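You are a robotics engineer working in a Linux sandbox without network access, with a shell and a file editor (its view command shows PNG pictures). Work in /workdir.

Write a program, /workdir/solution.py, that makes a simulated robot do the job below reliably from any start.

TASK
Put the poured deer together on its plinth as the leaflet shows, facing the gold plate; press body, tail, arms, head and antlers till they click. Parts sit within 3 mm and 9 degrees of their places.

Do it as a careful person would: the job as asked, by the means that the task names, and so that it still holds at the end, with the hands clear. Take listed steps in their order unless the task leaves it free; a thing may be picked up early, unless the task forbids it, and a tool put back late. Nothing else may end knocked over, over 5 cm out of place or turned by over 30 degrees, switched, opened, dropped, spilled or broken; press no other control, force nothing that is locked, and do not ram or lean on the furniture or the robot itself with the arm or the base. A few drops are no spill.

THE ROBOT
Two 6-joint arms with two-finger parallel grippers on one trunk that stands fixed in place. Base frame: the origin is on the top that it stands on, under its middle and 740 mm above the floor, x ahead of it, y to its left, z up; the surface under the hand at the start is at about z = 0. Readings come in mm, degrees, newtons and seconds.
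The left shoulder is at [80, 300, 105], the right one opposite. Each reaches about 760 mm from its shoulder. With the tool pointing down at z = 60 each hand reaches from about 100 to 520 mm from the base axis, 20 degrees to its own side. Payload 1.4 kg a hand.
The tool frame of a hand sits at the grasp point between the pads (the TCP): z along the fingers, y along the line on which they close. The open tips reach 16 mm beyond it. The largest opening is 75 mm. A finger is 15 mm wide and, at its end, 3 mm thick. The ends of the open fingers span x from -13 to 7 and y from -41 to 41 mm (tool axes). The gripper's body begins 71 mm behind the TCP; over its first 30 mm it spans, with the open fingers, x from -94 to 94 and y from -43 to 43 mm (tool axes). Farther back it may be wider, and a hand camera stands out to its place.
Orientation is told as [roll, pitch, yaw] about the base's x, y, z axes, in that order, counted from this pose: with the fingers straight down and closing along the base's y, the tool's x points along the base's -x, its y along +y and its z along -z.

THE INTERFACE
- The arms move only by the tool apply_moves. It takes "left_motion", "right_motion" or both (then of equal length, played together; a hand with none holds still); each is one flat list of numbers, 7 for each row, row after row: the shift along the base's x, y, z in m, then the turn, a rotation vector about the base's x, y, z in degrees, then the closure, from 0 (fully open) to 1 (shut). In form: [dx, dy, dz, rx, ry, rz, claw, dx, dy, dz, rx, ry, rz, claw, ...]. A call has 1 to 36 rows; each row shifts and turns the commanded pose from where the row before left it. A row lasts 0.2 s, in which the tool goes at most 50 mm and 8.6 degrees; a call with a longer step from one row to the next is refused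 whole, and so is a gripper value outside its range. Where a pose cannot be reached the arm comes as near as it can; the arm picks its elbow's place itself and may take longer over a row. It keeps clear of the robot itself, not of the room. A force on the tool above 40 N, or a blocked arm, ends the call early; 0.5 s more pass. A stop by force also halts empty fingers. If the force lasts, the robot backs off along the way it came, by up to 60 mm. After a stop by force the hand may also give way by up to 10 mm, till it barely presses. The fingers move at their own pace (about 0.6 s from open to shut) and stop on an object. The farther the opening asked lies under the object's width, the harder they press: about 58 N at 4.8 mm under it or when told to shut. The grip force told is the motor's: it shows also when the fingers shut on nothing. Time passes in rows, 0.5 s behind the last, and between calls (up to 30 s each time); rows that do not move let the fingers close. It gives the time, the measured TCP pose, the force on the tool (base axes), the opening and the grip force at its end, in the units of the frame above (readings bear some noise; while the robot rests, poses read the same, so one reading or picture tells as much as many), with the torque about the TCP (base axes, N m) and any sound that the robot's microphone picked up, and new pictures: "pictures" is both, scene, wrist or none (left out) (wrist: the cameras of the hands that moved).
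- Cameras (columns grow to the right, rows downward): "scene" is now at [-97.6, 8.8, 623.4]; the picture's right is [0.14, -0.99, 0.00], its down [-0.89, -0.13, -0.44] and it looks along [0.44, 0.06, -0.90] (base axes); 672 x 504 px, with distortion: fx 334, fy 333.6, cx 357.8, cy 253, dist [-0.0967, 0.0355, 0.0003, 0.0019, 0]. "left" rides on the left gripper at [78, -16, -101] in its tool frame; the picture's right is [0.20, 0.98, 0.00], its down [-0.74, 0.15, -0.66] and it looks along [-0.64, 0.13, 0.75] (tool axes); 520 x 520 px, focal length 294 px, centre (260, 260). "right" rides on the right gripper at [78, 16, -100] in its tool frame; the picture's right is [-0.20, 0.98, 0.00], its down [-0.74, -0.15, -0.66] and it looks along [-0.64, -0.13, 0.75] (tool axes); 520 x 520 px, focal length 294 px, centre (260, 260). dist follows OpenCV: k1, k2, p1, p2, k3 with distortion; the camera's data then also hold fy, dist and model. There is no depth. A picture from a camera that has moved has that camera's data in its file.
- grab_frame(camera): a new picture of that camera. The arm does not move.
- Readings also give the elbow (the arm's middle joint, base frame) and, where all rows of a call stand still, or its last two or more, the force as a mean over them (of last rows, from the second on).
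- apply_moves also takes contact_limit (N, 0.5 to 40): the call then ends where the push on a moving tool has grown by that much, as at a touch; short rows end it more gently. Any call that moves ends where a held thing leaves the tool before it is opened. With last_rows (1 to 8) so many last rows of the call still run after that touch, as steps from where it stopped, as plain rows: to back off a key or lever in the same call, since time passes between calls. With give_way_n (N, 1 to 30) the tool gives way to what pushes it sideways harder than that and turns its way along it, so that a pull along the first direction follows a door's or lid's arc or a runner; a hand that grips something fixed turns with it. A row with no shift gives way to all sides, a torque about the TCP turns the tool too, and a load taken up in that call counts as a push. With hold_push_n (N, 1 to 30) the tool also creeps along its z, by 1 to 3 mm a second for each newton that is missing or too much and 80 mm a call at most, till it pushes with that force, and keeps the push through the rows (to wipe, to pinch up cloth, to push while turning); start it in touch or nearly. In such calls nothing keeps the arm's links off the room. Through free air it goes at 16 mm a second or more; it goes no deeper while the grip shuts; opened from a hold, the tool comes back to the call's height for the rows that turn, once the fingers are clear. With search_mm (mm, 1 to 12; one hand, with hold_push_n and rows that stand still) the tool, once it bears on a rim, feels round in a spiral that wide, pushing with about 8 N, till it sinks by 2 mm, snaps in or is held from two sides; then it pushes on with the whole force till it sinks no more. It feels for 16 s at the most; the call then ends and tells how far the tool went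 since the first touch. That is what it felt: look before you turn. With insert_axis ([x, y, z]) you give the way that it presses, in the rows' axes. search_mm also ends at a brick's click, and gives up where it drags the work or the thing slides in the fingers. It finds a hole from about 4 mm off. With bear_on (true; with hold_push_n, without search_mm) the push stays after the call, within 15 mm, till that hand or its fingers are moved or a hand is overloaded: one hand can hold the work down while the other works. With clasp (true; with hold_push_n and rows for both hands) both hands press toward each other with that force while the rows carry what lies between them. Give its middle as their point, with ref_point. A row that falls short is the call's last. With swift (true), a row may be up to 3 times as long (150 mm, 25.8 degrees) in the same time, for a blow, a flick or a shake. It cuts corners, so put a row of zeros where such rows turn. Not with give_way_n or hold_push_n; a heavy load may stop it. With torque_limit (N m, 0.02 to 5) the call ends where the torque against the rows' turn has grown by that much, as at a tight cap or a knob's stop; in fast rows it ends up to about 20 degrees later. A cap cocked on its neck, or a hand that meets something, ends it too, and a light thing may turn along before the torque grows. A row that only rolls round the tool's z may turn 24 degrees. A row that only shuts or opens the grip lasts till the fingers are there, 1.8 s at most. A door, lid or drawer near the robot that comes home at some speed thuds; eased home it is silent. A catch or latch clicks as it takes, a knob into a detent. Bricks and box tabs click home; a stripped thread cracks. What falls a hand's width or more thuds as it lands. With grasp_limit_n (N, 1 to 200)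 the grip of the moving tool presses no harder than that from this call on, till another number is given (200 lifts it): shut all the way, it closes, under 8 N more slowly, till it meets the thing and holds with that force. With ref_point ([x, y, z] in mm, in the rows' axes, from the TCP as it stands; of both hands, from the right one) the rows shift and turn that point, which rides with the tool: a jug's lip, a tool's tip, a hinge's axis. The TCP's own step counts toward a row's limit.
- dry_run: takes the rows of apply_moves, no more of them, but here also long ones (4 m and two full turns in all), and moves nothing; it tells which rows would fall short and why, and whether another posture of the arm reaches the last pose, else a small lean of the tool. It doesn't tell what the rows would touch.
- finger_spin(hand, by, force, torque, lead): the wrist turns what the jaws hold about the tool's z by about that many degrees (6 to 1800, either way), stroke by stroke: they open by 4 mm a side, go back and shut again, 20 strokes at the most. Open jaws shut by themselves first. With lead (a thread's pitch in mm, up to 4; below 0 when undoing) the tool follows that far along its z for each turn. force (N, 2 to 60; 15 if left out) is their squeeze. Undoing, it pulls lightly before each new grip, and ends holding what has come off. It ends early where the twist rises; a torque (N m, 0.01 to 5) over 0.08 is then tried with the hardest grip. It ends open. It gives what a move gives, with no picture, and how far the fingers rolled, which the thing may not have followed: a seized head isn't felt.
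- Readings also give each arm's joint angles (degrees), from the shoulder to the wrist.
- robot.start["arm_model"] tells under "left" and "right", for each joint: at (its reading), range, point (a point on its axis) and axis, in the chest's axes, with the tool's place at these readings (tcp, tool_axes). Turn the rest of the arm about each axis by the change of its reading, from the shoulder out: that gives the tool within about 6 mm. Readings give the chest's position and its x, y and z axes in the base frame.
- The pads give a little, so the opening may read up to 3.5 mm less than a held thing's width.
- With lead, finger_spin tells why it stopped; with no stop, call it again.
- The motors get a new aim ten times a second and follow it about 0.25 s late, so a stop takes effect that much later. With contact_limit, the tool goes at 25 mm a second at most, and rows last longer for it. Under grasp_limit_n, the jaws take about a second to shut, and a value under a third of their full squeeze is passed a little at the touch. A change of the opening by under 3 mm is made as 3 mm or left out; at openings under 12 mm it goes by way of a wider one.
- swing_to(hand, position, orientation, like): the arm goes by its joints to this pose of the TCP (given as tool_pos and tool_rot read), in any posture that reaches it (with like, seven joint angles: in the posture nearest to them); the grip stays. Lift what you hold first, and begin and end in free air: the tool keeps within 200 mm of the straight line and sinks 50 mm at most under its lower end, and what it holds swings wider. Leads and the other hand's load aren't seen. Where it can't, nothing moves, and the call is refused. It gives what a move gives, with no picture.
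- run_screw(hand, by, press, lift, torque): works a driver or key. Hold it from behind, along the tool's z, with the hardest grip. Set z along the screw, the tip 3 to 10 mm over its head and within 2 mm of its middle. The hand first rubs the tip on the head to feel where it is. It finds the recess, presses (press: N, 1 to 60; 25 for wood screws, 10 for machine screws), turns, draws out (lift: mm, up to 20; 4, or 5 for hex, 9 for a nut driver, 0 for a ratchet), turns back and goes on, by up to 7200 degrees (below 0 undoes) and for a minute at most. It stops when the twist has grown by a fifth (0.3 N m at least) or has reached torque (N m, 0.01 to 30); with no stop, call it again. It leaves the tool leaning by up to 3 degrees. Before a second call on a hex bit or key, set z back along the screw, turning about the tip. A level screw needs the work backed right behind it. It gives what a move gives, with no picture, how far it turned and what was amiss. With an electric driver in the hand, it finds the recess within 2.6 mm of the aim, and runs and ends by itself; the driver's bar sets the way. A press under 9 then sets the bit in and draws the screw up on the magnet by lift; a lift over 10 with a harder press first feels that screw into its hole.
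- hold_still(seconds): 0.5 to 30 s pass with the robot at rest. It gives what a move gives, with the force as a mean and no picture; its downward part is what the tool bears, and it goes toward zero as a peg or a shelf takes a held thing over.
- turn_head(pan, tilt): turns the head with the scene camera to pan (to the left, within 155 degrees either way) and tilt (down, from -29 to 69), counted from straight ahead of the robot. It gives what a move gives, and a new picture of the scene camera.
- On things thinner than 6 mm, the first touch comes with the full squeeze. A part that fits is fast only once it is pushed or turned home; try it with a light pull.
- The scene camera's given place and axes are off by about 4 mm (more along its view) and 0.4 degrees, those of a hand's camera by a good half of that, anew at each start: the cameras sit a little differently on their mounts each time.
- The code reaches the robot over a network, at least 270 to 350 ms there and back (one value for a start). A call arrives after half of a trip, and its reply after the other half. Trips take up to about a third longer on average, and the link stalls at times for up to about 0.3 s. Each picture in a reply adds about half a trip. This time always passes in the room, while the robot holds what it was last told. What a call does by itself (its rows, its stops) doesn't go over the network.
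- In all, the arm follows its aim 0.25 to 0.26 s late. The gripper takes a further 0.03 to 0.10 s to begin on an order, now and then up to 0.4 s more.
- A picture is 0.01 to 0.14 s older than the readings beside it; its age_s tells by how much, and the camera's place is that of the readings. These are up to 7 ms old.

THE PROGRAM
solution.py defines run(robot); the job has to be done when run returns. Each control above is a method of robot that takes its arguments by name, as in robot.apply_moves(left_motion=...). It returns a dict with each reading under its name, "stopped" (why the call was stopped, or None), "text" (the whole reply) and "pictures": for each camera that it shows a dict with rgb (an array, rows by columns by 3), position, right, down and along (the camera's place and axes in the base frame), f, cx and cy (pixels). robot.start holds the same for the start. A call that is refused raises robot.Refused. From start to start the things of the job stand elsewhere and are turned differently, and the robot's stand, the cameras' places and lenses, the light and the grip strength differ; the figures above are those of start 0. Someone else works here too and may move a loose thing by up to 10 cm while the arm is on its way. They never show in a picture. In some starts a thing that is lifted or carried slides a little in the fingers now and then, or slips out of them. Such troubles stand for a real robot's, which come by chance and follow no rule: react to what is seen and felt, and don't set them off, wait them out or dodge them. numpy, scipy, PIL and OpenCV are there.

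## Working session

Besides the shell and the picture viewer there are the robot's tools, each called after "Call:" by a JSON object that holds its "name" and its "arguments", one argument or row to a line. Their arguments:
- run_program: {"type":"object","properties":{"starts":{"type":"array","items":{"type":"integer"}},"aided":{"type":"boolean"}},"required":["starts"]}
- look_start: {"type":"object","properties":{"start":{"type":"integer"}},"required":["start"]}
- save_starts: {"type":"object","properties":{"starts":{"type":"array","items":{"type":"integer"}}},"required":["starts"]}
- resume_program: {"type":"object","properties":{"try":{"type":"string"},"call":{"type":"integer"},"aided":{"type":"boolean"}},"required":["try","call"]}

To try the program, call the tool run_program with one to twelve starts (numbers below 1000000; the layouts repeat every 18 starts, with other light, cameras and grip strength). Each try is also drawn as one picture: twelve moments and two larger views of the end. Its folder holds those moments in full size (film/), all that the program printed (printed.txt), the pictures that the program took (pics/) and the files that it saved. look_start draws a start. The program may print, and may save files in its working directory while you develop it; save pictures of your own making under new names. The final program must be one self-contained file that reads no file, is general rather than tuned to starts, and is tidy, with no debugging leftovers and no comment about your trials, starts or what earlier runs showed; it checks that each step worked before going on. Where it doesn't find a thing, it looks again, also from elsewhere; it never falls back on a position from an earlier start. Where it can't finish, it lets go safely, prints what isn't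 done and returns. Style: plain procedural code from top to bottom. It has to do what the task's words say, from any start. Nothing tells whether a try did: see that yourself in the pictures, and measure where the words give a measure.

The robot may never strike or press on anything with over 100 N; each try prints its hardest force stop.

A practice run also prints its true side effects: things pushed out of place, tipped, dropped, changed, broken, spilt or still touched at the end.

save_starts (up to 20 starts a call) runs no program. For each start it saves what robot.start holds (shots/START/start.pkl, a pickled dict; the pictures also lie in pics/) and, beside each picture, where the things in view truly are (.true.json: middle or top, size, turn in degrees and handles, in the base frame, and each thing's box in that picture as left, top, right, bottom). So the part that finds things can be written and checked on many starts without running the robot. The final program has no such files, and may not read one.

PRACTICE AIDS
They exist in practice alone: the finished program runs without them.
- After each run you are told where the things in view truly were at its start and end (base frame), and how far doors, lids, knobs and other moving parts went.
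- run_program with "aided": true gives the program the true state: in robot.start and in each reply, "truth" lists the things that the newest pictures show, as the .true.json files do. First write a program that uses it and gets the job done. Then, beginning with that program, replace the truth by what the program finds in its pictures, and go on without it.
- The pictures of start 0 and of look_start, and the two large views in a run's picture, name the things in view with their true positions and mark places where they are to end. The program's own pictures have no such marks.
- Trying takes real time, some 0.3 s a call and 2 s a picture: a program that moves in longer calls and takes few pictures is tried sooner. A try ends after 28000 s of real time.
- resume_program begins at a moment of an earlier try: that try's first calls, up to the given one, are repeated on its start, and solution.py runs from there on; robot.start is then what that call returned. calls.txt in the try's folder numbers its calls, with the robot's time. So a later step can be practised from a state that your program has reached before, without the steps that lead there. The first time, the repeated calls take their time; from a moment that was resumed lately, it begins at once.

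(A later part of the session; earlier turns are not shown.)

```bash
cd /workdir && cat src/30_vision.py src/40_belief.py
```

```text
# ---------------------------------------------------------------- pictures

# Hue, its tolerance, and the saturations at which a pixel begins to count and counts fully.
TINTS = {
    "red": (-2, 14, 0.30, 0.55),
    "orange": (35, 17, 0.30, 0.60),
    "gold": (41, 14, 0.42, 0.65),
    "brass": (44, 20, 0.16, 0.34),
    "wood": (34, 11, 0.14, 0.28),
    "green": (118, 36, 0.07, 0.20),
    "teal": (184, 26, 0.06, 0.17),
    "blue": (230, 16, 0.25, 0.50),
    "purple": (269, 24, 0.08, 0.22),
    "pink": (-28, 24, 0.05, 0.15),
}


def make_view(picture):
    """A camera's picture, balanced so that the table comes out neutral and about 1 bright."""
    rgb = picture["rgb"].astype(np.float32) + 4
    some = rgb[::4, ::4].reshape(-1, 3)
    plain = some[(some.max(1) < 1.45 * some.min(1)) & (some.mean(1) > 90) & (some.max(1) < 250)]
    if len(plain) < 50:
        plain = some
    level = plain.mean(1, keepdims=True)
    rgb /= (np.median(plain / level, axis=0) * np.median(level)).astype(np.float32)
    broad = cv2.medianBlur(np.clip(rgb[::8, ::8].mean(2) * 128, 0, 255).astype(np.uint8), 15)
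    broad = cv2.GaussianBlur(np.maximum(broad / np.float32(128), 1), (0, 0), 3)
    rgb /= cv2.resize(broad, rgb.shape[1::-1])[..., None]
    axes = np.array([picture["right"], picture["down"], picture["along"]], float).T
    return {
        "rgb": rgb,
        "pose": frame(picture["position"], Rotation.from_matrix(axes).as_matrix()),
        "focal": np.array([picture["f"], picture.get("fy", picture["f"])]),
        "centre": np.array([picture["cx"], picture["cy"]]) - 0.5,
        "dist": picture.get("dist"),
    }


def project(view, points):
    """Pixels of points that are given in the camera's frame."""
    p = points[..., :2] / np.maximum(points[..., 2:], 1.0)
    if view["dist"] is not None:
        k1, k2, p1, p2, k3 = view["dist"]
        x, y = np.moveaxis(np.clip(p, -1.6, 1.6), -1, 0)
        r2 = x * x + y * y
        k = 1 + r2 * (k1 + r2 * (k2 + r2 * k3))
        p = np.stack([x * k + 2 * p1 * x * y + p2 * (r2 + 2 * x * x), y * k + p1 * (r2 + 2 * y * y) + 2 * p2 * x * y], -1)
    return p * view["focal"] + view["centre"]


def pixel_ray(view, pixel):
    (fx, fy), (cx, cy) = view["focal"], view["centre"]
    K = np.array([[fx, 0, cx], [0, fy, cy], [0, 0, 1]])
    x, y = cv2.undistortPoints(np.array([[pixel]], float), K, view["dist"])[0, 0]
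    return view["pose"][:3, :3] @ unit((x, y, 1))


def pixel_at_height(view, pixel, z):
    eye, ray = view["pose"][:3, 3], pixel_ray(view, pixel)
    return eye + ray * (z - eye[2]) / min(ray[2], -1e-3)


def likeness(rgb, colour):
    """How much each pixel has the colour, from 0 to 1."""
    r, g, b = np.moveaxis(rgb, -1, 0)
    top = np.maximum(np.maximum(r, g), b)
    x, y = r - (g + b) / 2, (g - b) * 0.866
    saturation = np.hypot(x, y) / (top + 0.05)
    if colour in ("black", "hole"):
        return np.clip((0.85 - top) / 0.3, 0, 1) * (1 if colour == "hole" else np.clip(4 - 10 * saturation, 0, 1))
    if colour == "white":
        return np.clip((top - 0.6) / 0.8, 0, 1) * np.clip(2.2 - 10 * saturation, 0, 1)
    hue, tolerance, faint, full = TINTS[colour]
    off = np.abs(wrapped(np.degrees(np.arctan2(y, x)) - hue))
    return np.clip((saturation - faint) / (full - faint), 0, 1) * np.clip(3 - 2 * off / tolerance, 0, 1)


def sample(image, pixels):
    pixels = pixels.astype(np.float32)
    return cv2.remap(image, pixels[..., 0], pixels[..., 1], cv2.INTER_CUBIC, borderMode=cv2.BORDER_REPLICATE)


# ---------------------------------------------------------------- outlines of known shapes


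def ray_span(planes, eye, points):
    """Where the rays from eye (0) through points (1) enter and leave a convex solid."""
    height = planes[:, :3] @ eye + planes[:, 3]
    slope = (points - eye) @ planes[:, :3].T
    t = -height / np.where(np.abs(slope) < 1e-9, 1e-9, slope)
    return np.where(slope < 0, t, 0).max(1), np.where(slope >= 0, t, 1e9).min(1)


def outlines(view, things, spacing=2.5):
    """The visible outline points of things, each given as (shape, pose in the camera's frame)."""
    size = np.array(view["rgb"].shape[1::-1])
    rows, covers = [], []
    for number, (shape, T) in enumerate(things):
        in_camera = apply(T, shape["corners"])
        pixels = project(view, in_camera)
        for piece in shape["pieces"]:
            index = piece["index"]
            low, high = pixels[index].min(0), pixels[index].max(0)
            if in_camera[index, 2].min() < 10 or (high < 0).any() or (low > size).any():
                continue
            if piece["planes"] is not None:
                covers.append((number, piece, inverse(T), low - 4, high + 4))
            elif T[:3, 2] @ unit(in_camera[index[0]]) > -0.2:
                continue
            if piece["colour"] is None:
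                continue
            a = index[cv2.convexHull(pixels[index].astype(np.float32), returnPoints=False)[:, 0]]
            b = np.roll(a, -1)
            side = pixels[b] - pixels[a]
            length = np.linalg.norm(side, axis=1) + 1e-9
            end = np.cumsum(length)
            along = np.arange(spacing / 2, end[-1], max(spacing, end[-1] / 160))
            k = np.searchsorted(end, along)
            share = 1 - (end[k] - along) / length[k]
            point = in_camera[a[k]] + (in_camera[b[k]] - in_camera[a[k]]) * share[:, None]
            normal = side[k, ::-1] * (1, -1) / length[k, None]
            rows.append((np.full(len(k), number), np.full(len(k), id(piece)), np.full(len(k), piece["colour"], "U8"),
                         a[k], b[k], share, point, normal))
    if not rows:
        return None
    names = ("thing", "piece", "colour", "a", "b", "share", "point", "normal")
    line = {name: np.concatenate(column) for name, column in zip(names, zip(*rows))}
    pixel = line["pixel"] = project(view, line["point"])
    keep = ((pixel > 3) & (pixel < size - 4)).all(1)
    outward = np.c_[line["normal"], np.zeros(len(pixel))] * line["point"][:, 2:] / view["focal"][0]
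    for number, piece, back, low, high in covers:
        near = np.flatnonzero(keep & ((pixel > low) & (pixel < high)).all(1) & (line["piece"] != id(piece)))
        if not len(near):
            continue
        for offset in (-1.5, 2.0):
            enter, leave = ray_span(piece["planes"], back[:3, 3], apply(back, line["point"][near] + offset * outward[near]))
            in_front = enter < np.where(line["colour"][near] == "hole", 0.96, 0.99)
            keep[near[(enter < leave) & (in_front | (offset > 0) & (line["colour"][near] == piece["colour"]))]] = False
    return {name: column[keep] for name, column in line.items()} if keep.any() else None


def edge_scores(view, line, reach):
    """How well each spot along each outline point's normal does as that edge."""
    steps = np.arange(-reach - 3, reach + 3.01, 0.5)
    rgb = sample(view["rgb"], line["pixel"][:, None] + line["normal"][:, None] * steps[None, :, None])
    change = rgb[:, 7:-5] - rgb[:, 5:-7]
    grey = change.mean(2)
    strength = np.sqrt(grey ** 2 + 1.5 * ((change - grey[..., None]) ** 2).sum(2))
    fitness = np.full(strength.shape, 0.6)
    for colour in set(line["colour"]) - {"steel"}:
        rows = line["colour"] == colour
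        like = likeness(rgb[rows], colour)
        inside, outside = (like[:, 1:-11] + like[:, 3:-9]) / 2, (like[:, 9:-3] + like[:, 11:-1]) / 2
        fitness[rows] = np.clip(inside - outside, 0, 1)
        if colour == "white":
            grey_inside = likeness(rgb[rows] / (rgb[rows].max(2, keepdims=True) + 0.05) * 1.5, colour)
            fitness[rows] = np.maximum(fitness[rows], 0.6 * grey_inside[:, 2:-10])
        if colour == "hole":
            strength[rows] = np.maximum(grey[rows], 0)
            fitness[rows] = inside * (1 - outside / 2)
    return steps[6:-6], strength, fitness


def find_edges(view, line, reach):
    """For each outline point: how far along its normal the edge lies, and how sure that is."""
    steps, strength, fitness = edge_scores(view, line, reach)
    peak = np.zeros(strength.shape, bool)
    peak[:, 1:-1] = (strength[:, 1:-1] >= strength[:, :-2]) & (strength[:, 1:-1] > strength[:, 2:])
    score = peak * np.sqrt(np.minimum(strength, 0.5)) * fitness * np.minimum(strength / 0.08, 1)
    best = np.clip((score * np.exp(-0.7 * (steps / reach) ** 2)).argmax(1), 1, len(steps) - 2)
    rows = np.arange(len(best))
    before, at, after = (strength[rows, best + i] for i in (-1, 0, 1))
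    fine = np.clip((after - before) / (2 * np.maximum(2 * at - before - after, 1e-6)), -0.5, 0.5)
    return steps[best] + 0.5 * fine, np.clip(score[rows, best] / 0.25, 0, 1)


def best_shift(view, line, radius):
    """The shift in pixels that lays the outline best on its colours, and how well it fits there (0 to 1)."""
    margin = radius + 6
    low = np.floor(line["pixel"].min(0)).astype(int) - 4
    size = np.ceil(line["pixel"].max(0)).astype(int) + 5 - low
    padded = cv2.copyMakeBorder(view["rgb"], *[margin] * 4, cv2.BORDER_CONSTANT, value=(1, 1, 1))
    (x, y), (width, height) = low + margin - radius, size + 2 * radius
    window = padded[y:y + height, x:x + width]
    score = np.zeros((2 * radius + 1,) * 2, np.float32)
    for colour in set(line["colour"]) - {"steel"}:
        rows = line["colour"] == colour
        stencil = np.zeros(size[::-1], np.float32)
        for offset in (-2.5, -1.2, 1.2, 2.5):
            x, y = np.round(line["pixel"][rows] + offset * line["normal"][rows] - low).astype(int).T
            np.add.at(stencil, (y, x), -0.5 * np.sign(offset))
        score += cv2.matchTemplate(likeness(window, colour).astype(np.float32), stencil, cv2.TM_CCORR)
    _, best, _, at = cv2.minMaxLoc(score)
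    return np.array(at) - radius, best / max((line["colour"] != "steel").sum(), 1)
# ---------------------------------------------------------------- what the robot believes
# One Kalman filter holds the errors of both arms and the poses of all things. Each thing's
# pose is kept relative to what carries it: the table, the plinth, the rack or a hand.

BASE, ZEROS, SAG, MOUNT, WOBBLE = slice(0, 6), slice(6, 12), slice(12, 16), slice(16, 22), slice(22, 28)
ARM_DOUBT = np.r_[6, 6, 4, 0.8, 0.8, 0.8, 1, 1, 1, 2.5, 2.5, 2, 0.03, 0.06, 0.3, 0.5,
                  2.2, 2.2, 2.2, 0.3, 0.3, 0.3, 0.6, 0.6, 0.5, 0.12, 0.12, 0.12]
USUAL_SAG = (0.045, 0.05, 0.5, 0.9)
WIDE_SEARCH = 6

things = {}
hands = {}
belief = {}


def start_belief(reply):
    things.clear()
    slots = np.arange(2 * len(ARM_DOUBT) + 6 * len(SHAPES))
    belief["mean"], belief["cov"] = np.zeros(len(slots)), np.eye(len(slots))
    for number, hand in enumerate(HANDS):
        slot = slots[number * len(ARM_DOUBT):][:len(ARM_DOUBT)]
        read = read_pose(reply, hand)
        mount = inverse(read) @ make_view(reply["pictures"][hand])["pose"]
        hands[hand] = {"slot": slot, "read": read, "looked": read, "mount": mount,
                       "width": reply[hand + "_grip_width"], "closure": 0.0}
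        belief["mean"][slot[SAG]] = USUAL_SAG
        belief["cov"][slot, slot] = ARM_DOUBT ** 2
    belief["slots"] = dict(zip(SHAPES, slots[2 * len(ARM_DOUBT):].reshape(-1, 6)))
    belief["clicks"] = 0


def copy_of_belief():
    return deepcopy((things, hands, belief))


def return_to(copy):
    for now, then in zip((things, hands, belief), deepcopy(copy)):
        now.clear()
        now.update(then)


def read_pose(reply, hand):
    R = Rotation.from_euler("xyz", reply[hand + "_tool_rot"], degrees=True).as_matrix()
    return frame(reply[hand + "_tool_pos"], R @ FINGERS_DOWN)


def bent_joints(hand, q, error):
    return error[ZEROS] + np.r_[0, error[SAG] * gravity_load(hand, q), 0]


def base_error(hand, error):
    return nudged(frame(arm_base(hand)), error[BASE]) @ frame(-arm_base(hand))


def true_tool(hand, x):
    """Where the tool is, given where it is read and the arm's errors."""
    error = x[hands[hand]["slot"]]
    q = joints_for(hand, hands[hand]["read"])
    return nudged(base_error(hand, error) @ tool_at(hand, q + bent_joints(hand, q, error)), error[WOBBLE])


def arm_error(hand):
    return belief["mean"][hands[hand]["slot"]]


def joints_at(hand, T):
    """The true joint angles at which the tool truly is at T[..., 4, 4]."""
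    return joints_for(hand, inverse(base_error(hand, arm_error(hand))) @ nudged(T, -arm_error(hand)[WOBBLE]))


def reading_at(hand, q):
    """The pose that is read when the joints truly are at q."""
    return tool_at(hand, q - bent_joints(hand, q - bent_joints(hand, q, arm_error(hand)), arm_error(hand)))


def pose_of(name, x=None):
    """The pose of a thing, of a hand's tool, or of a hand's camera, which is named (hand, "camera")."""
    x = belief["mean"] if x is None else x
    if name is None:
        return np.eye(4)
    if name in HANDS:
        return true_tool(name, x)
    if isinstance(name, tuple):
        hand = hands[name[0]]
        return true_tool(name[0], x) @ nudged(hand["mount"], x[hand["slot"]][MOUNT])
    return pose_of(things[name]["on"], x) @ nudged(things[name]["pose"], x[belief["slots"][name]])


def poses_without(*names):
    return {name: pose_of(name) for name in things if name not in names}


def bottom_of(name):
    """The thing that carries the named one and is carried by no other thing."""
    return bottom_of(things[name]["on"]) if things[name]["on"] in things else name


def slots_of(name):
    if name is None:
        return np.zeros(0, int)
    if name in HANDS or isinstance(name, tuple):
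        return hands[name if name in HANDS else name[0]]["slot"]
    return np.r_[belief["slots"][name], slots_of(things[name]["on"])]


def pose_slopes(name):
    """How the pose changes with each entry of the belief: shift and turn about the base frame's origin."""
    if name in things:
        slopes = pose_slopes(things[name]["on"])
        varied = belief["slots"][name]
    else:
        slopes = np.zeros((6, len(belief["mean"])))
        varied = slots_of(name)
    back = inverse(pose_of(name))
    for i in varied:
        x = belief["mean"].copy()
        x[i] += 0.01
        D = pose_of(name, x) @ back
        slopes[:, i] = np.r_[D[:3, 3], D[2, 1], D[0, 2], D[1, 0]] / 0.01
    return slopes


def place_thing(name, on, pose, doubt):
    """Forget what was known of a thing and put it at pose on its carrier."""
    things[name] = {**things.get(name, {}), "on": on, "pose": pose}
    slot = belief["slots"][name]
    belief["mean"][slot] = belief["cov"][slot] = belief["cov"][:, slot] = 0
    belief["cov"][slot, slot] = np.square(doubt)


def add_doubt(name, doubt):
    slot = belief["slots"][name]
    belief["cov"][slot, slot] += np.square(doubt)


def fade_wobble(hand):
    """What the model of the arm leaves unexplained changes as the arm moves on."""
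    step = difference(hands[hand]["read"], hands[hand]["looked"])
    kept = 0.97 * np.exp(-np.linalg.norm(step * (1, 1, 1, 3, 3, 3)) / 150)
    slot = hands[hand]["slot"][WOBBLE]
    belief["mean"][slot] *= kept
    belief["cov"][slot] *= kept
    belief["cov"][:, slot] *= kept
    belief["cov"][slot, slot] += (1 - kept ** 2) * ARM_DOUBT[WOBBLE] ** 2
    hands[hand]["looked"] = hands[hand]["read"]


def fingers_of(hand):
    """Shape, carrier and pose on it of a hand's fingers."""
    return [(FINGERS[side], hand, frame((0, side * hands[hand]["width"] / 2, 0))) for side in BOTH] + [(PALM, hand, np.eye(4))]


def seen_outlines(hand, view, names):
    """The outlines, in a hand's picture, of the named things and of the fingers, with everything else hiding them."""
    back = inverse(pose_of((hand, "camera")))
    items = [(SHAPES[name], name, np.eye(4)) for name in things] + fingers_of(hand) + fingers_of(other(hand))
    poses = {name: back @ pose_of(name) for name in (*things, *HANDS)}
    line = outlines(view, [(shape, poses[name] @ T) for shape, name, T in items])
    if line is None:
        return {}
    owner = np.array([name for _, name, _ in items])[line["thing"]]
    owner[(owner == hand) & (apply(inverse(poses[hand]), line["point"])[:, 2] < -40)] = ""
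    return {name: {key: column[owner == name] for key, column in line.items()}
            for name in names if (owner == name).sum() >= 12}


def pixel_slopes(hand, view, points, directions, slopes):
    """How the pixels of points (camera frame) move along directions; slopes is the thing's less the camera's."""
    camera = pose_of((hand, "camera"))
    pull = np.c_[directions, -(directions * points[:, :2]).sum(1) / points[:, 2]] * view["focal"][0] / points[:, 2:]
    pull = pull @ camera[:3, :3].T
    return np.c_[pull, np.cross(apply(camera, points), pull)] @ slopes


def absorb(prior, rows, misses):
    """Set the belief to the prior, corrected by measurements that are scaled to unit noise."""
    mean, cov = prior
    A, b = np.vstack(rows), np.concatenate(misses)
    root = np.linalg.cholesky(cov + 1e-9 * np.eye(len(mean)))
    B = A @ root
    gain = root @ np.linalg.inv(np.eye(len(mean)) + B.T @ B)
    belief["mean"] = mean + gain @ (B.T @ (b + A @ (belief["mean"] - mean)))
    belief["cov"] = gain @ root.T


def match_roughly(hand, view, name, slopes):
    """Where a thing's place in the picture is in doubt, find it by its colours and pull the belief there.

    Gives the share of its outline that has to be met then: more after a wide search, and None where that could mislead.
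    """
    line = seen_outlines(hand, view, [name]).get(name)
    if line is None:
        return None
    middle = line["point"].mean(0)
    A = pixel_slopes(hand, view, np.tile(middle, (2, 1)), np.eye(2), slopes)
    spread = np.sqrt(np.linalg.eigvalsh(A @ belief["cov"] @ A.T).max())
    wide = spread * middle[2] / view["focal"][0] > WIDE_SEARCH and name in things and things[name]["on"] != hand
    if wide:
        pixels = project(view, apply(inverse(pose_of((hand, "camera"))) @ pose_of(name), SHAPES[name]["corners"]))
        if np.abs(pixels / view["centre"] - 1).max() > 1.1:
            return None
    if spread > 1.5:
        shift, fit = best_shift(view, line, int(min(3 * spread + 4, 90)))
        if fit > 0.25:
            absorb((belief["mean"], belief["cov"]), [A / 2], [shift / 2])
    return 0.58 if wide else 0.45


def match_edges(views, pairs, slopes, prior):
    """Fit the belief to the edges in the pictures. Tells, for pairs of a hand and a thing, which outline points were met."""
    for reach in (7, 5, 4, 3, 2, 2):
        rows, misses, met = [], [], {}
        for hand, view in views.items():
            for name, line in seen_outlines(hand, view, [name for seer, name in pairs if seer == hand]).items():
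                offset, sure = find_edges(view, line, reach)
                weight = np.sqrt(sure / (1 + (offset / max(0.6, reach / 3)) ** 2))
                A = pixel_slopes(hand, view, line["point"], line["normal"], slopes[name] - slopes[hand, "camera"])
                A, b = A * weight[:, None], offset * weight
                # Blur makes a whole outline look a little fat or lean, which must not count as depth.
                damping = (1 - 1 / np.sqrt(1 + 0.3 ** 2 * weight @ weight)) / max(weight @ weight, 1e-9)
                rows.append(A - damping * np.outer(weight, weight @ A))
                misses.append(b - damping * weight * (weight @ b))
                met[hand, name] = (sure > 0.3) & (np.abs(offset) < 1.2)
        if not rows:
            break
        absorb(prior, rows, misses)
    return met


def take_in(views, names):
    """Update the belief from hand pictures. Gives what match_edges gives, for the named things that were found."""
    for hand in views:
        fade_wobble(hand)
    prior = belief["mean"].copy(), belief["cov"].copy()
    slopes = {name: pose_slopes(name) for name in (*names, *[(hand, "camera") for hand in views])}
    sizes = {(hand, name): len(line["pixel"]) for hand, view in views.items() for name, line in seen_outlines(hand, view, names).items()}
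    pairs = sorted(sizes, key=lambda pair: (pair[1] == "rack", -sizes[pair]))
    while True:
        needed = {(hand, name): match_roughly(hand, views[hand], name, slopes[name] - slopes[hand, "camera"]) for hand, name in pairs}
        met = match_edges(views, [pair for pair in pairs if needed[pair]], slopes, prior)
        missed = [pair for pair in met if met[pair].mean() < needed[pair]]
        if not missed:
            break
        pairs.remove(min(missed, key=lambda pair: met[pair].mean()))
        belief["mean"], belief["cov"] = prior[0].copy(), prior[1].copy()
    for name in things:
        slot = belief["slots"][name]
        things[name]["pose"] = nudged(things[name]["pose"], belief["mean"][slot])
        belief["mean"][slot] = 0
    return met
```

```bash
cd /workdir && cat src/50_room.py src/52_finding.py src/55_grasps.py
```

```text
# ---------------------------------------------------------------- keeping clear

BOOTH = (790, 670)


def distance_field(shape):
    """A grid of distances from a shape, below zero inside it."""
    step = max(2.0, np.ptp(shape["corners"], axis=0).max() / 70)
    low, high = shape["corners"].min(0) - 14, shape["corners"].max(0) + 14 + step
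    grid = np.stack(np.meshgrid(*[np.arange(a, b, step) for a, b in zip(low, high)], indexing="ij"), -1).astype(np.float32)
    values = np.full(grid.shape[:3], np.inf, np.float32)
    for piece in shape["pieces"]:
        if piece["planes"] is not None:
            planes = piece["planes"].astype(np.float32)
            for layer, points in zip(values, grid):
                np.minimum(layer, (points @ planes[:, :3].T + planes[:, 3]).max(-1), out=layer)
    return {"low": low, "high": grid[-1, -1, -1], "step": step, "values": values}


FIELDS = {name: distance_field(shape) for name, shape in {**SHAPES, "finger": FINGERS[1], "wrist": WRIST}.items()}


def distance_to(name, local):
    """How far points [n, 3] in a shape's own frame are from it."""
    field = FIELDS[name]
    inside = np.clip(local, field["low"], field["high"])
    near = map_coordinates(field["values"], ((inside - field["low"]) / field["step"]).T, order=1, mode="nearest")
    return np.where(near > 0, np.hypot(near, np.linalg.norm(local - inside, axis=1)), near)


def carried(T, balls):
    """Balls [m, 4] or [n, m, 4] as the poses T[n] place them."""
    centres = balls[..., :3] @ T[:, :3, :3].transpose(0, 2, 1) + T[:, None, :3, 3]
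    return np.concatenate([centres, np.broadcast_to(balls[..., 3:], centres.shape[:2] + (1,))], -1)


def link_balls(hand, q):
    shoulder, elbow, forearm_end, wrist = np.moveaxis(arm_points(hand, q)[0], 1, 0)
    knuckle = elbow + 60 * (about(2, -SIDE[hand] * q[:, 0]) @ about(1, q[:, 1] + q[:, 2] - 90))[..., 2]
    chain = [(shoulder + (elbow - shoulder) * t, 46) for t in (0.3, 0.55, 0.8)] + [(elbow, 55), (knuckle, 55)]
    chain += [(knuckle + (forearm_end - knuckle) * t, 46) for t in (0.25, 0.5, 0.75, 1)]
    return np.stack([np.c_[centre, np.full(len(q), radius)] for centre, radius in chain], 1)


def arm_balls(hand, q, width):
    """Balls [n, m, 4] that fill an arm at the joint angles q[n], with one opening or one for each."""
    shut = hand_balls(hand, 0)
    balls = shut + np.reshape(width, (-1, 1, 1)) * (hand_balls(hand, 1) - shut)
    balls = np.concatenate([carried(tool_at(hand, q), balls), link_balls(hand, q)], 1)
    return carried(base_error(hand, arm_error(hand))[None], balls.reshape(-1, 4)).reshape(balls.shape)


def gaps_to_things(balls, poses, far=25.0):
    """For each set of balls, the least gap to the table, the booth's walls and the things at poses; far at most."""
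    centres, radii = balls[..., :3].reshape(-1, 3), balls[..., 3].ravel()
    gaps = np.minimum(np.minimum.reduce([centres[:, 2], BOOTH[0] - centres[:, 0], BOOTH[1] - np.abs(centres[:, 1])]) - radii, far)
    for name, pose in poses.items():
        corners = apply(pose, SHAPES[name]["corners"])
        low, high = corners.min(0) - far, corners.max(0) + far
        near = np.flatnonzero(centres[:, 2] - radii < high[2])
        near = near[((centres[near] + radii[near, None] > low) & (centres[near] - radii[near, None] < high)).all(1)]
        if len(near):
            gaps[near] = np.minimum(gaps[near], distance_to(name, apply(inverse(pose), centres[near])) - radii[near])
    return gaps.reshape(balls.shape[:2]).min(1)


def gaps_to_fixtures(hand, balls):
    """The least gap to the head's leaning pole and the arms' feet, less the margin that the robot keeps at most."""
    x, y, z, radius = np.moveaxis(balls, -1, 0)
    gaps = np.hypot(x + z / 4, y) - np.where(z < 50, 64, 50)
    for foot in HANDS:
        ahead, aside = np.abs(x - arm_base(foot)[0]), np.abs(y - arm_base(foot)[1])
        column = np.sqrt(ahead ** 2 + aside ** 2 + np.maximum(z - 105, 0) ** 2) - (55 if foot == hand else 70)
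        plate = np.sqrt(sum(np.maximum(off, 0) ** 2 for off in (ahead - 35, aside - 100, z - 20))) - 34
        gaps = np.minimum(gaps, np.where((radius > 50) & (foot == hand), np.inf, np.minimum(column, plate)))
    return (gaps - radius).min(1)


def gaps_to_hand(balls, width):
    """For each set of balls, given in a tool's frame, the least gap to that hand."""
    x, y, z, radius = np.moveaxis(balls, -1, 0)
    beside = np.stack([x, np.abs(y) - np.reshape(width, (-1, 1)) / 2, z], -1)
    gaps = np.minimum(distance_to("finger", beside.reshape(-1, 3)), distance_to("wrist", balls[..., :3].reshape(-1, 3)) - 6)
    return (gaps.reshape(x.shape) - radius).min(1)


def gaps_to_links(balls, hand, q):
    """For each set of balls, the least gap to the links of an arm at the joint angles q[n] or q[1], less a safe margin."""
    return np.min([(np.linalg.norm(balls[..., :3] - link[:, None, :3], axis=-1) - balls[..., 3] - link[:, 3:]).min(1)
                   for link in np.moveaxis(link_balls(hand, q), 1, 0)], axis=0) - 14


def gaps_to_arm(balls, hand, q, width):
    """For each set of balls, the least gap to an arm at the joint angles q[n] or q[1]."""
    T = base_error(hand, arm_error(hand)) @ tool_at(hand, q)
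    return np.minimum(gaps_to_hand(carried(np.linalg.inv(T), balls), width), gaps_to_links(balls, hand, q))


def padded(balls):
    """The balls with a margin that grows with their size."""
    return np.concatenate([balls[..., :3], balls[..., 3:] + 0.25 * np.minimum(balls[..., 3:], 20)], -1)


def joints_now(hand):
    return joints_at(hand, pose_of(hand))


def balls_now(hand):
    return arm_balls(hand, joints_now(hand)[None], hands[hand]["width"])[0]


def held_by(hand):
    return next((name for name in things if things[name]["on"] == hand), None)


def free_gaps(hand, q, width):
    """At each of the joint angles q[n], the least gap between the arm with its load and all else, as things stand."""
    balls, load = padded(arm_balls(hand, q, width)), held_by(hand)
    if load:
        points = apply(things[load]["pose"], skin(load)[::max(len(skin(load)) // 150, 1)])
        T = base_error(hand, arm_error(hand)) @ tool_at(hand, q)
        balls = np.concatenate([balls, carried(T, np.c_[points, np.full(len(points), 0.5)])], 1)
    return np.minimum.reduce([gaps_to_things(balls, poses_without(load)), gaps_to_fixtures(hand, balls),
                              gaps_to_arm(balls, other(hand), joints_now(other(hand))[None], hands[other(hand)]["width"])])
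# ---------------------------------------------------------------- finding things

LOOK_ALIKE = {"gold": ("orange", "brass"), "orange": ("gold", "brass", "wood"), "pink": ("red",), "red": ("pink",),
              "teal": ("blue", "green"), "green": ("teal",), "purple": ("blue", "pink"), "blue": ("purple",), "white": ("steel",)}


def paint(image, view, points, value, origin=(0, 0)):
    """Fill the outline of points that are given in the camera's frame."""
    if points[:, 2].min() > 10:
        hull = cv2.convexHull((project(view, points) - origin).astype(np.float32))
        outward = hull - hull.mean(0)
        hull -= 0.5 * outward / np.maximum(np.linalg.norm(outward, axis=-1, keepdims=True), 1)
        cv2.fillConvexPoly(image, np.round(hull * 8).astype(np.int32), value, shift=3)


def open_pixels(view, covers):
    """1 where neither the robot nor one of the covers (thing, piece) is in the picture, else 0."""
    back, taken = inverse(view["pose"]), np.zeros(view["rgb"].shape[:2], np.uint8)
    poses = poses_without()
    for name, piece in covers:
        paint(taken, view, apply(back @ poses[name], SHAPES[name]["corners"][piece["index"]]), 1)
    for hand in HANDS:
        for shape, _, T in fingers_of(hand):
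            corners = apply(back @ pose_of(hand) @ T, shape["corners"])
            for piece in shape["pieces"]:
                paint(taken, view, corners[piece["index"]], 1)
        for *centre, radius in np.vstack([balls_now(hand)[ON_FINGERS:], (*arm_base(hand), 50)]):
            centre = apply(back, centre)
            if centre[2] > 1.5 * radius and np.hypot(*centre[:2]) < 1.6 * centre[2]:
                size = radius * view["focal"][0] / centre[2]
                cv2.circle(taken, tuple(np.round(project(view, centre)).astype(int).tolist()), int(size), 1, -1)
    return 1.0 - cv2.dilate(taken, np.ones((3, 3), np.uint8)).astype(np.float32)


def pieces_without(*names):
    return [(name, piece) for name in things if name not in names for piece in SHAPES[name]["pieces"]]


def has_fallen(name):
    return things.get(name, {}).get("fallen", False)


def evidence_for(view, name, ground=None):
    """For each colour of a thing, how far each pixel speaks for it (up to 0.5) or against it. Other things but the ground hide it."""
    covers, main = pieces_without(name, ground), colour_of(name)
    free = open_pixels(view, covers)
    colours = dict.fromkeys(piece["colour"] for piece in SHAPES[name]["pieces"] if piece["colour"] != "steel")
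    likes = {colour: likeness(view["rgb"], colour or main) for colour in colours}
    if "white" in likes:
        grey = view["rgb"].max(2)
        around = cv2.medianBlur(np.clip(grey * 128, 0, 255).astype(np.uint8), 51) / 128
        likes["white"] = np.clip(likes["white"] * 3, 0, 1) * np.clip((grey / (around + 0.02) - 1) / 0.2, 0, 1)
    evidence = {colour: free * (like - 0.5) * (1 if colour else -1) for colour, like in likes.items()}
    if has_fallen(name):
        unmistakable = open_pixels(view, [cover for cover in covers if cover[1]["colour"] in (None, main, *LOOK_ALIKE.get(main, ()))])
        evidence[main] += (1 - free) * unmistakable * np.maximum(likes[main] - 0.5, 0)
    return {colour: image.astype(np.float32) for colour, image in evidence.items()}


def colour_fit(view, evidence, name, pose, radius):
    """How well a thing at pose explains the picture's colours when shifted by up to radius pixels: gain, area, shift."""
    shape, T = SHAPES[name], inverse(view["pose"]) @ pose
    corners = apply(T, shape["corners"])
    pixels = project(view, corners)
    low, high = np.floor(pixels.min(0)).astype(int), np.ceil(pixels.max(0)).astype(int) + 1
    size = np.array(view["rgb"].shape[1::-1])
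    if corners[:, 2].min() < 20 or (high < 0).any() or (low > size).any() or (high - low).max() > 700:
        return -np.inf, 1, np.zeros(2)
    colours, eye = list(evidence), inverse(T)[:3, 3]
    labels = np.zeros((high - low)[::-1], np.uint8)
    main = [piece for piece in shape["pieces"] if piece["colour"] == colours[0]]
    under, over = [], []
    for piece in shape["pieces"]:
        if piece["colour"] in colours[1:]:
            nearest = shape["corners"][piece["index"][np.argmin(corners[piece["index"], 2])]][None]
            enter, leave = ray_span(main[0]["planes"], eye, nearest)
            (under if enter[0] < min(leave[0], 1 - 2 / np.linalg.norm(eye)) else over).append(piece)
    for piece in under + main + over:
        paint(labels, view, corners[piece["index"]], colours.index(piece["colour"]) + 1, low)
    gain = 0
    for number, colour in enumerate(colours):
        window = cv2.warpAffine(evidence[colour], np.c_[np.eye(2), radius - low], tuple((high - low + 2 * radius).tolist()))
        gain = gain + cv2.matchTemplate(window, (labels == number + 1).astype(np.float32), cv2.TM_CCORR)
    _, best, _, at = cv2.minMaxLoc(gain)
    return best, max((labels > 0).sum(), 1), np.array(at) - radius


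def shifted_to(view, name, pose, pixel):
    """The pose slid along the table until the thing's middle shows at the pixel."""
    middle = middle_of(name, pose)
    return frame(pixel_at_height(view, pixel, middle[2]) - middle) @ pose


def fit_on_table(view, evidence, name, poses, radius):
    """The best of the poses, each slid to where it fits best: gain, area and pose."""
    fits = [(*colour_fit(view, evidence, name, pose, radius), pose) for pose in poses]
    gain, area, shift, pose = max(fits, key=lambda fit: fit[0])
    pixel = project(view, apply(inverse(view["pose"]), middle_of(name, pose)))
    return gain, area, shifted_to(view, name, pose, pixel + shift)


def turned(name, pose, angle):
    middle = middle_of(name, pose)
    return frame(middle) @ standing(0, 0, 0, angle) @ frame(-middle) @ pose


def sightings(view, name):
    """Poses on the table that would explain a patch of the thing's colour, with their merit (0 to 1), best first."""
    evidence, found = evidence_for(view, name), []
    main = evidence[colour_of(name)]
    patches = cv2.morphologyEx((main > 0.05).astype(np.uint8), cv2.MORPH_CLOSE, np.ones((3, 3), np.uint8))
    count, labels, stats, centres = cv2.connectedComponentsWithStats(patches)
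    rests = [rest_pose(name, up) for up in RESTS.get(kind_of(name), [UP])]
    for patch in np.argsort(-stats[1:, cv2.CC_STAT_AREA])[:12] + 1:
        first = shifted_to(view, name, rests[0], centres[patch])
        x, y, _ = middle_of(name, first)
        area = colour_fit(view, evidence, name, first, 0)[1]
        on_table = 20 < x < BOOTH[0] and abs(y) < BOOTH[1] and min(np.hypot(x, y), np.hypot(x - 60, abs(y) - 300)) > 70
        if not on_table or not 0.25 < stats[patch, cv2.CC_STAT_AREA] / area < 6:
            continue
        radius, fits = int(0.25 * np.sqrt(area)) + 2, []
        for rest in rests:
            pose = shifted_to(view, name, rest, centres[patch])
            for angles, within in ((range(0, 360, 60), 2 * radius), (range(0, 360, 15), radius), ((0, -4, 4, -8, 8), 3)):
                round_about = kind_of(name) == "leg" and abs(rest[2, 2]) > 0.9
                poses = [pose] if round_about else [turned(name, pose, angle) for angle in angles]
                gain, area, pose = fit_on_table(view, evidence, name, poses, within)
            for length in (30, 30, 30, 12) if name == "rack" else ():
                gain, area, pose = fit_on_table(view, evidence, name, [pose @ standing(x, 0) for x in (0, -length, length)], 4)
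            unusual = rest[2, 2] < 0.99 and kind_of(name) not in PEGGED
            fits.append((gain * (1 - unusual * (0.02 if has_fallen(name) else 0.25)), area, pose))
        gain, area, pose = max(fits, key=lambda fit: fit[0])
        found.append((2 * gain / max(area, (area + stats[patch, cv2.CC_STAT_AREA]) / 2), pose))
    return sorted(found, key=lambda sighting: -sighting[0])


def sighting_on_rack(view, name):
    """The post and turn in the rack that best explain the part's colour, with their merit."""
    evidence, rack = evidence_for(view, name, "rack"), pose_of("rack")
    fits = [(*colour_fit(view, evidence, name, rack @ pose, 2)[:2], pose) for pose in post_poses(name)]
    gain, area, pose = max(fits, key=lambda fit: fit[0])
    return 2 * gain / area, pose


def crossing(views, pixels):
    """The point that lies nearest to the lines of sight through a pixel of each view."""
    eyes, rays = np.array([(view["pose"][:3, 3], pixel_ray(view, pixel)) for view, pixel in zip(views, pixels)]).transpose(1, 0, 2)
    across = np.eye(3) - rays[:, :, None] * rays[:, None]
    return np.linalg.lstsq(np.vstack(across), np.einsum("nij,nj->ni", across, eyes).ravel(), rcond=None)[0]


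def fit_in_space(views, name, R, middle, reach):
    """How well a part turned by R explains all the views when shifted by up to reach mm: gain (mm^2), R and its middle."""
    pose, gain, pixels = frame(middle, R) @ frame(-middle_of(name, np.eye(4))), 0, []
    for view in views:
        point = apply(inverse(view["pose"]), middle)
        scale = view["focal"][0] / max(point[2], 50)
        best, _, shift = colour_fit(view, view["evidence"], name, pose, int(reach * scale) + 1)
        gain += max(best, 0) / scale ** 2
        pixels.append(project(view, point) + shift)
    return gain, R, crossing(views, pixels)


def sightings_in_space(views, name):
    """The poses, any way up and at any height, that explain the colours in several views best and are unlike each other."""
    chance, middle = np.random.default_rng(0), crossing(views, [view["spot"] for view in views])
    turns = [about(2, yaw) @ rest_pose(name, up)[:3, :3] for up in RESTS[kind_of(name)] for yaw in range(0, 360, 20)]
    fits = [fit_in_space(views, name, R, middle, 12) for R in [*turns, *Rotation.random(700, random_state=chance).as_matrix()]]
    for keep, swing, reach in ((24, 10, 6), (16, 7, 4), (12, 4, 2.5), (8, 2, 2)):
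        starts, fits = unlike_fits(name, fits)[:keep], []
        for _, R, middle in starts:
            fit = fit_in_space(views, name, R, middle, reach)
            for _ in range(10):
                trial = fit_in_space(views, name, turn(chance.normal(0, swing, 3)) @ fit[1], fit[2], reach)
                fit = max(fit, trial, key=lambda fit: fit[0])
            fits.append(fit)
    fits = unlike_fits(name, fits)[:4]
    return [frame(middle, R) @ frame(-middle_of(name, np.eye(4))) for gain, R, middle in fits if gain >= 0.8 * fits[0][0]]


def unlike_fits(name, fits):
    """The fits, best first, without those that are turned much like a better one."""
    kept = []
    for fit in sorted(fits, key=lambda fit: -fit[0])[:150]:
        if not any(lie_alike(name, frame(R=fit[1]), frame(R=better[1])) for better in kept):
            kept.append(fit)
    return kept


def lie_alike(name, a, b):
    step = difference(a, b)
    if kind_of(name) == "leg":
        step[3:] = angle_between(a[:3, 2], b[:3, 2]), 0, 0
    if name == "rack":
        step[5] = wrapped(2 * step[5]) / 2
    return np.linalg.norm(step[:3]) < 30 and np.linalg.norm(step[3:]) < 25


def sighting_of_leaflet(view):
    """The pose at which the rim of the leaflet lies best on edges of the picture, and its merit."""
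    grey = np.log(cv2.GaussianBlur(view["rgb"].mean(2), (0, 0), 1.0))
    slopes = np.dstack(np.gradient(grey)[::-1]) * open_pixels(view, pieces_without("leaflet"))[..., None]
    corners = SHAPES["leaflet"]["corners"][[0, 4, 5, 1]]
    rim = np.vstack([np.linspace(a, b, 14)[1:-1] for a, b in zip(corners, np.roll(corners, -1, 0))])
    best, steps = np.array([600.0, 0, -90]), (np.arange(-200, 201, 6), np.arange(-480, 481, 6), np.arange(-36, 37, 2))
    for blur in (1.5, 0.5):
        strength = cv2.GaussianBlur(np.clip(np.abs(slopes) / 0.025, 0, 1).astype(np.float32), (0, 0), blur)
        spots, fits = np.array(list(product(best[0] + steps[0], best[1] + steps[1], [0]))), []
        for yaw in best[2] + steps[2]:
            points = apply(inverse(view["pose"]), spots[:, None] + rim @ about(2, yaw).T)
            met = cv2.remap(strength, project(view, points).astype(np.float32), None, cv2.INTER_LINEAR).reshape(len(spots), 4, -1, 2)
            merit = (met[:, ::2, :, 1].mean((1, 2)) + met[:, 1::2, :, 0].mean((1, 2))) / 2
            fits.append((merit.max(), np.r_[spots[merit.argmax(), :2], yaw]))
        merit, best = max(fits, key=lambda fit: fit[0])
        steps = (np.arange(-8, 9, 2), np.arange(-8, 9, 2), np.arange(-2, 2.1, 0.5))
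    return merit, standing(*best[:2], 0, best[2])
# ---------------------------------------------------------------- grasps


def fan(*azimuths, lean=0):
    """Closing lines across an axis that leans from z toward x; each is the y axis of a frame."""
    return [about(1, lean) @ about(2, azimuth - 90) for azimuth in azimuths]


# Where a thing may be pinched: the point, the lines along which the fingers may close, and what speaks against that pinch.
ALL_ROUND = fan(*range(0, 180, 15))
PINCHES = {
    "plinth": [((0, 0, 48), fan(0), 0)],
    "leg": [((0, 0, 20), ALL_ROUND, 0)],
    "body": [((0, 0, 55), ALL_ROUND, 0), ((0, 0, 30), fan(90), 0.5)],
    "tail": [((0, 3.8, 11), ALL_ROUND, 0), ((0, 3.8, 11), fan(0, lean=20) + fan(0, lean=-20), 0.5)],
    "arm": [((6.3, 0, 5.5), fan(90), 0), ((6.3, 0, 5.5), fan(78, 102), 1), ((20.6, 0, -12.5), fan(90), 1),
            ((21.8, 0, -17), fan(0, 15, -15, 35, -35, lean=-14.8), 1), ((22.8, 0, -21), fan(0, 15, -15, lean=-14.8), 1.5),
            ((16, 0, -11.5), fan(0, lean=66), 3)],
    "collar": [((0, 0, 7), ALL_ROUND, 0)],
    "head": [((0, 0, 18), [about(0, slant) for slant in (0, 12, -12)], 0), ((0, 0, 18), fan(0), 1),
             ((0, 0, 23), fan(0, lean=90), 1)],
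    "antler": [((3, 0, 17), fan(90), 0), ((0, 0, 7.5), ALL_ROUND, 0.5), ((6, 0, 31), fan(90), 1), ((13, 0, 23.5), fan(90), 2),
               ((0, 0, -5), fan(90), 1.5)],
}
PAD_SPOTS = ((-1, 0, 12), (-2, 0, 6))


@cache
def skin(name, spacing=1.3):
    """Points spread over the surface of a thing."""
    shape, chance, points = SHAPES[name], np.random.default_rng(0), []
    for piece in shape["pieces"]:
        if piece["planes"] is not None:
            corners = shape["corners"][piece["index"]]
            faces = corners[ConvexHull(corners).simplices]
            area = np.linalg.norm(np.cross(faces[:, 1] - faces[:, 0], faces[:, 2] - faces[:, 0]), axis=1) / 2
            chosen = chance.choice(len(faces), int(area.sum() / spacing ** 2), p=area / area.sum())
            points += [corners, np.einsum("nk,nkd->nd", chance.dirichlet((1, 1, 1), len(chosen)), faces[chosen])]
    return np.vstack(points)


def pinch(points):
    """Where the two pads meet a part's skin (tool's frame), and how steeply it slopes there."""
    x, y, z = points.T
    front, back, inner = (np.interp(-z, -FINGER_CUTS[:, 0], column) for column in FINGER_CUTS.T[1:4])
    inside = np.minimum(np.minimum(FINGER_CUTS[0, 0] - z, front - x), (x - back) * 0.75)
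    if (inside > 1.2).sum() < 10 or z.min() < -48:
        return None
    touches, slope = [], 0
    for side in BOTH:
        out = side * y - inner
        touches.append(points[(inside > 0) & (out > out[inside > 0].max() - 0.15)].mean(0))
        slope = max(slope, (out[inside > -1.2].max() - out[inside > 1.2].max()) / 2.4)
    return touches, slope


@cache
def grasps_of(name):
    """Poses of the tool in a part's frame, with the part's width there and a cost."""
    points, found = skin(name), []
    for point, lines, dislike in PINCHES[kind_of(name)]:
        tilts = np.arange(-180, 180, 7.5 if name == "collar" else 15 if len(lines) > 5 else 10)
        for line, tilt, flip, spot in product(lines, tilts, (0, 180), PAD_SPOTS):
            R = line @ about(1, tilt) @ FINGERS_DOWN @ about(2, flip)
            G = frame(point - R @ spot, R)
            met = pinch(apply(inverse(G), points))
            if met is None:
                continue
            (a, b), slope = met
            askew = np.hypot(*(b - a)[::2]) / (b - a)[1]
            if slope < 0.4 and askew < 0.4 and (b - a)[1] < 66 and np.hypot(*((a + b) / 2 - spot)[::2]) < 12:
                found.append((G @ frame((0, (a + b)[1] / 2, 0)), (b - a)[1], dislike + 4 * slope + 4 * askew))
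    return tuple(np.array(column) for column in zip(*found))
```

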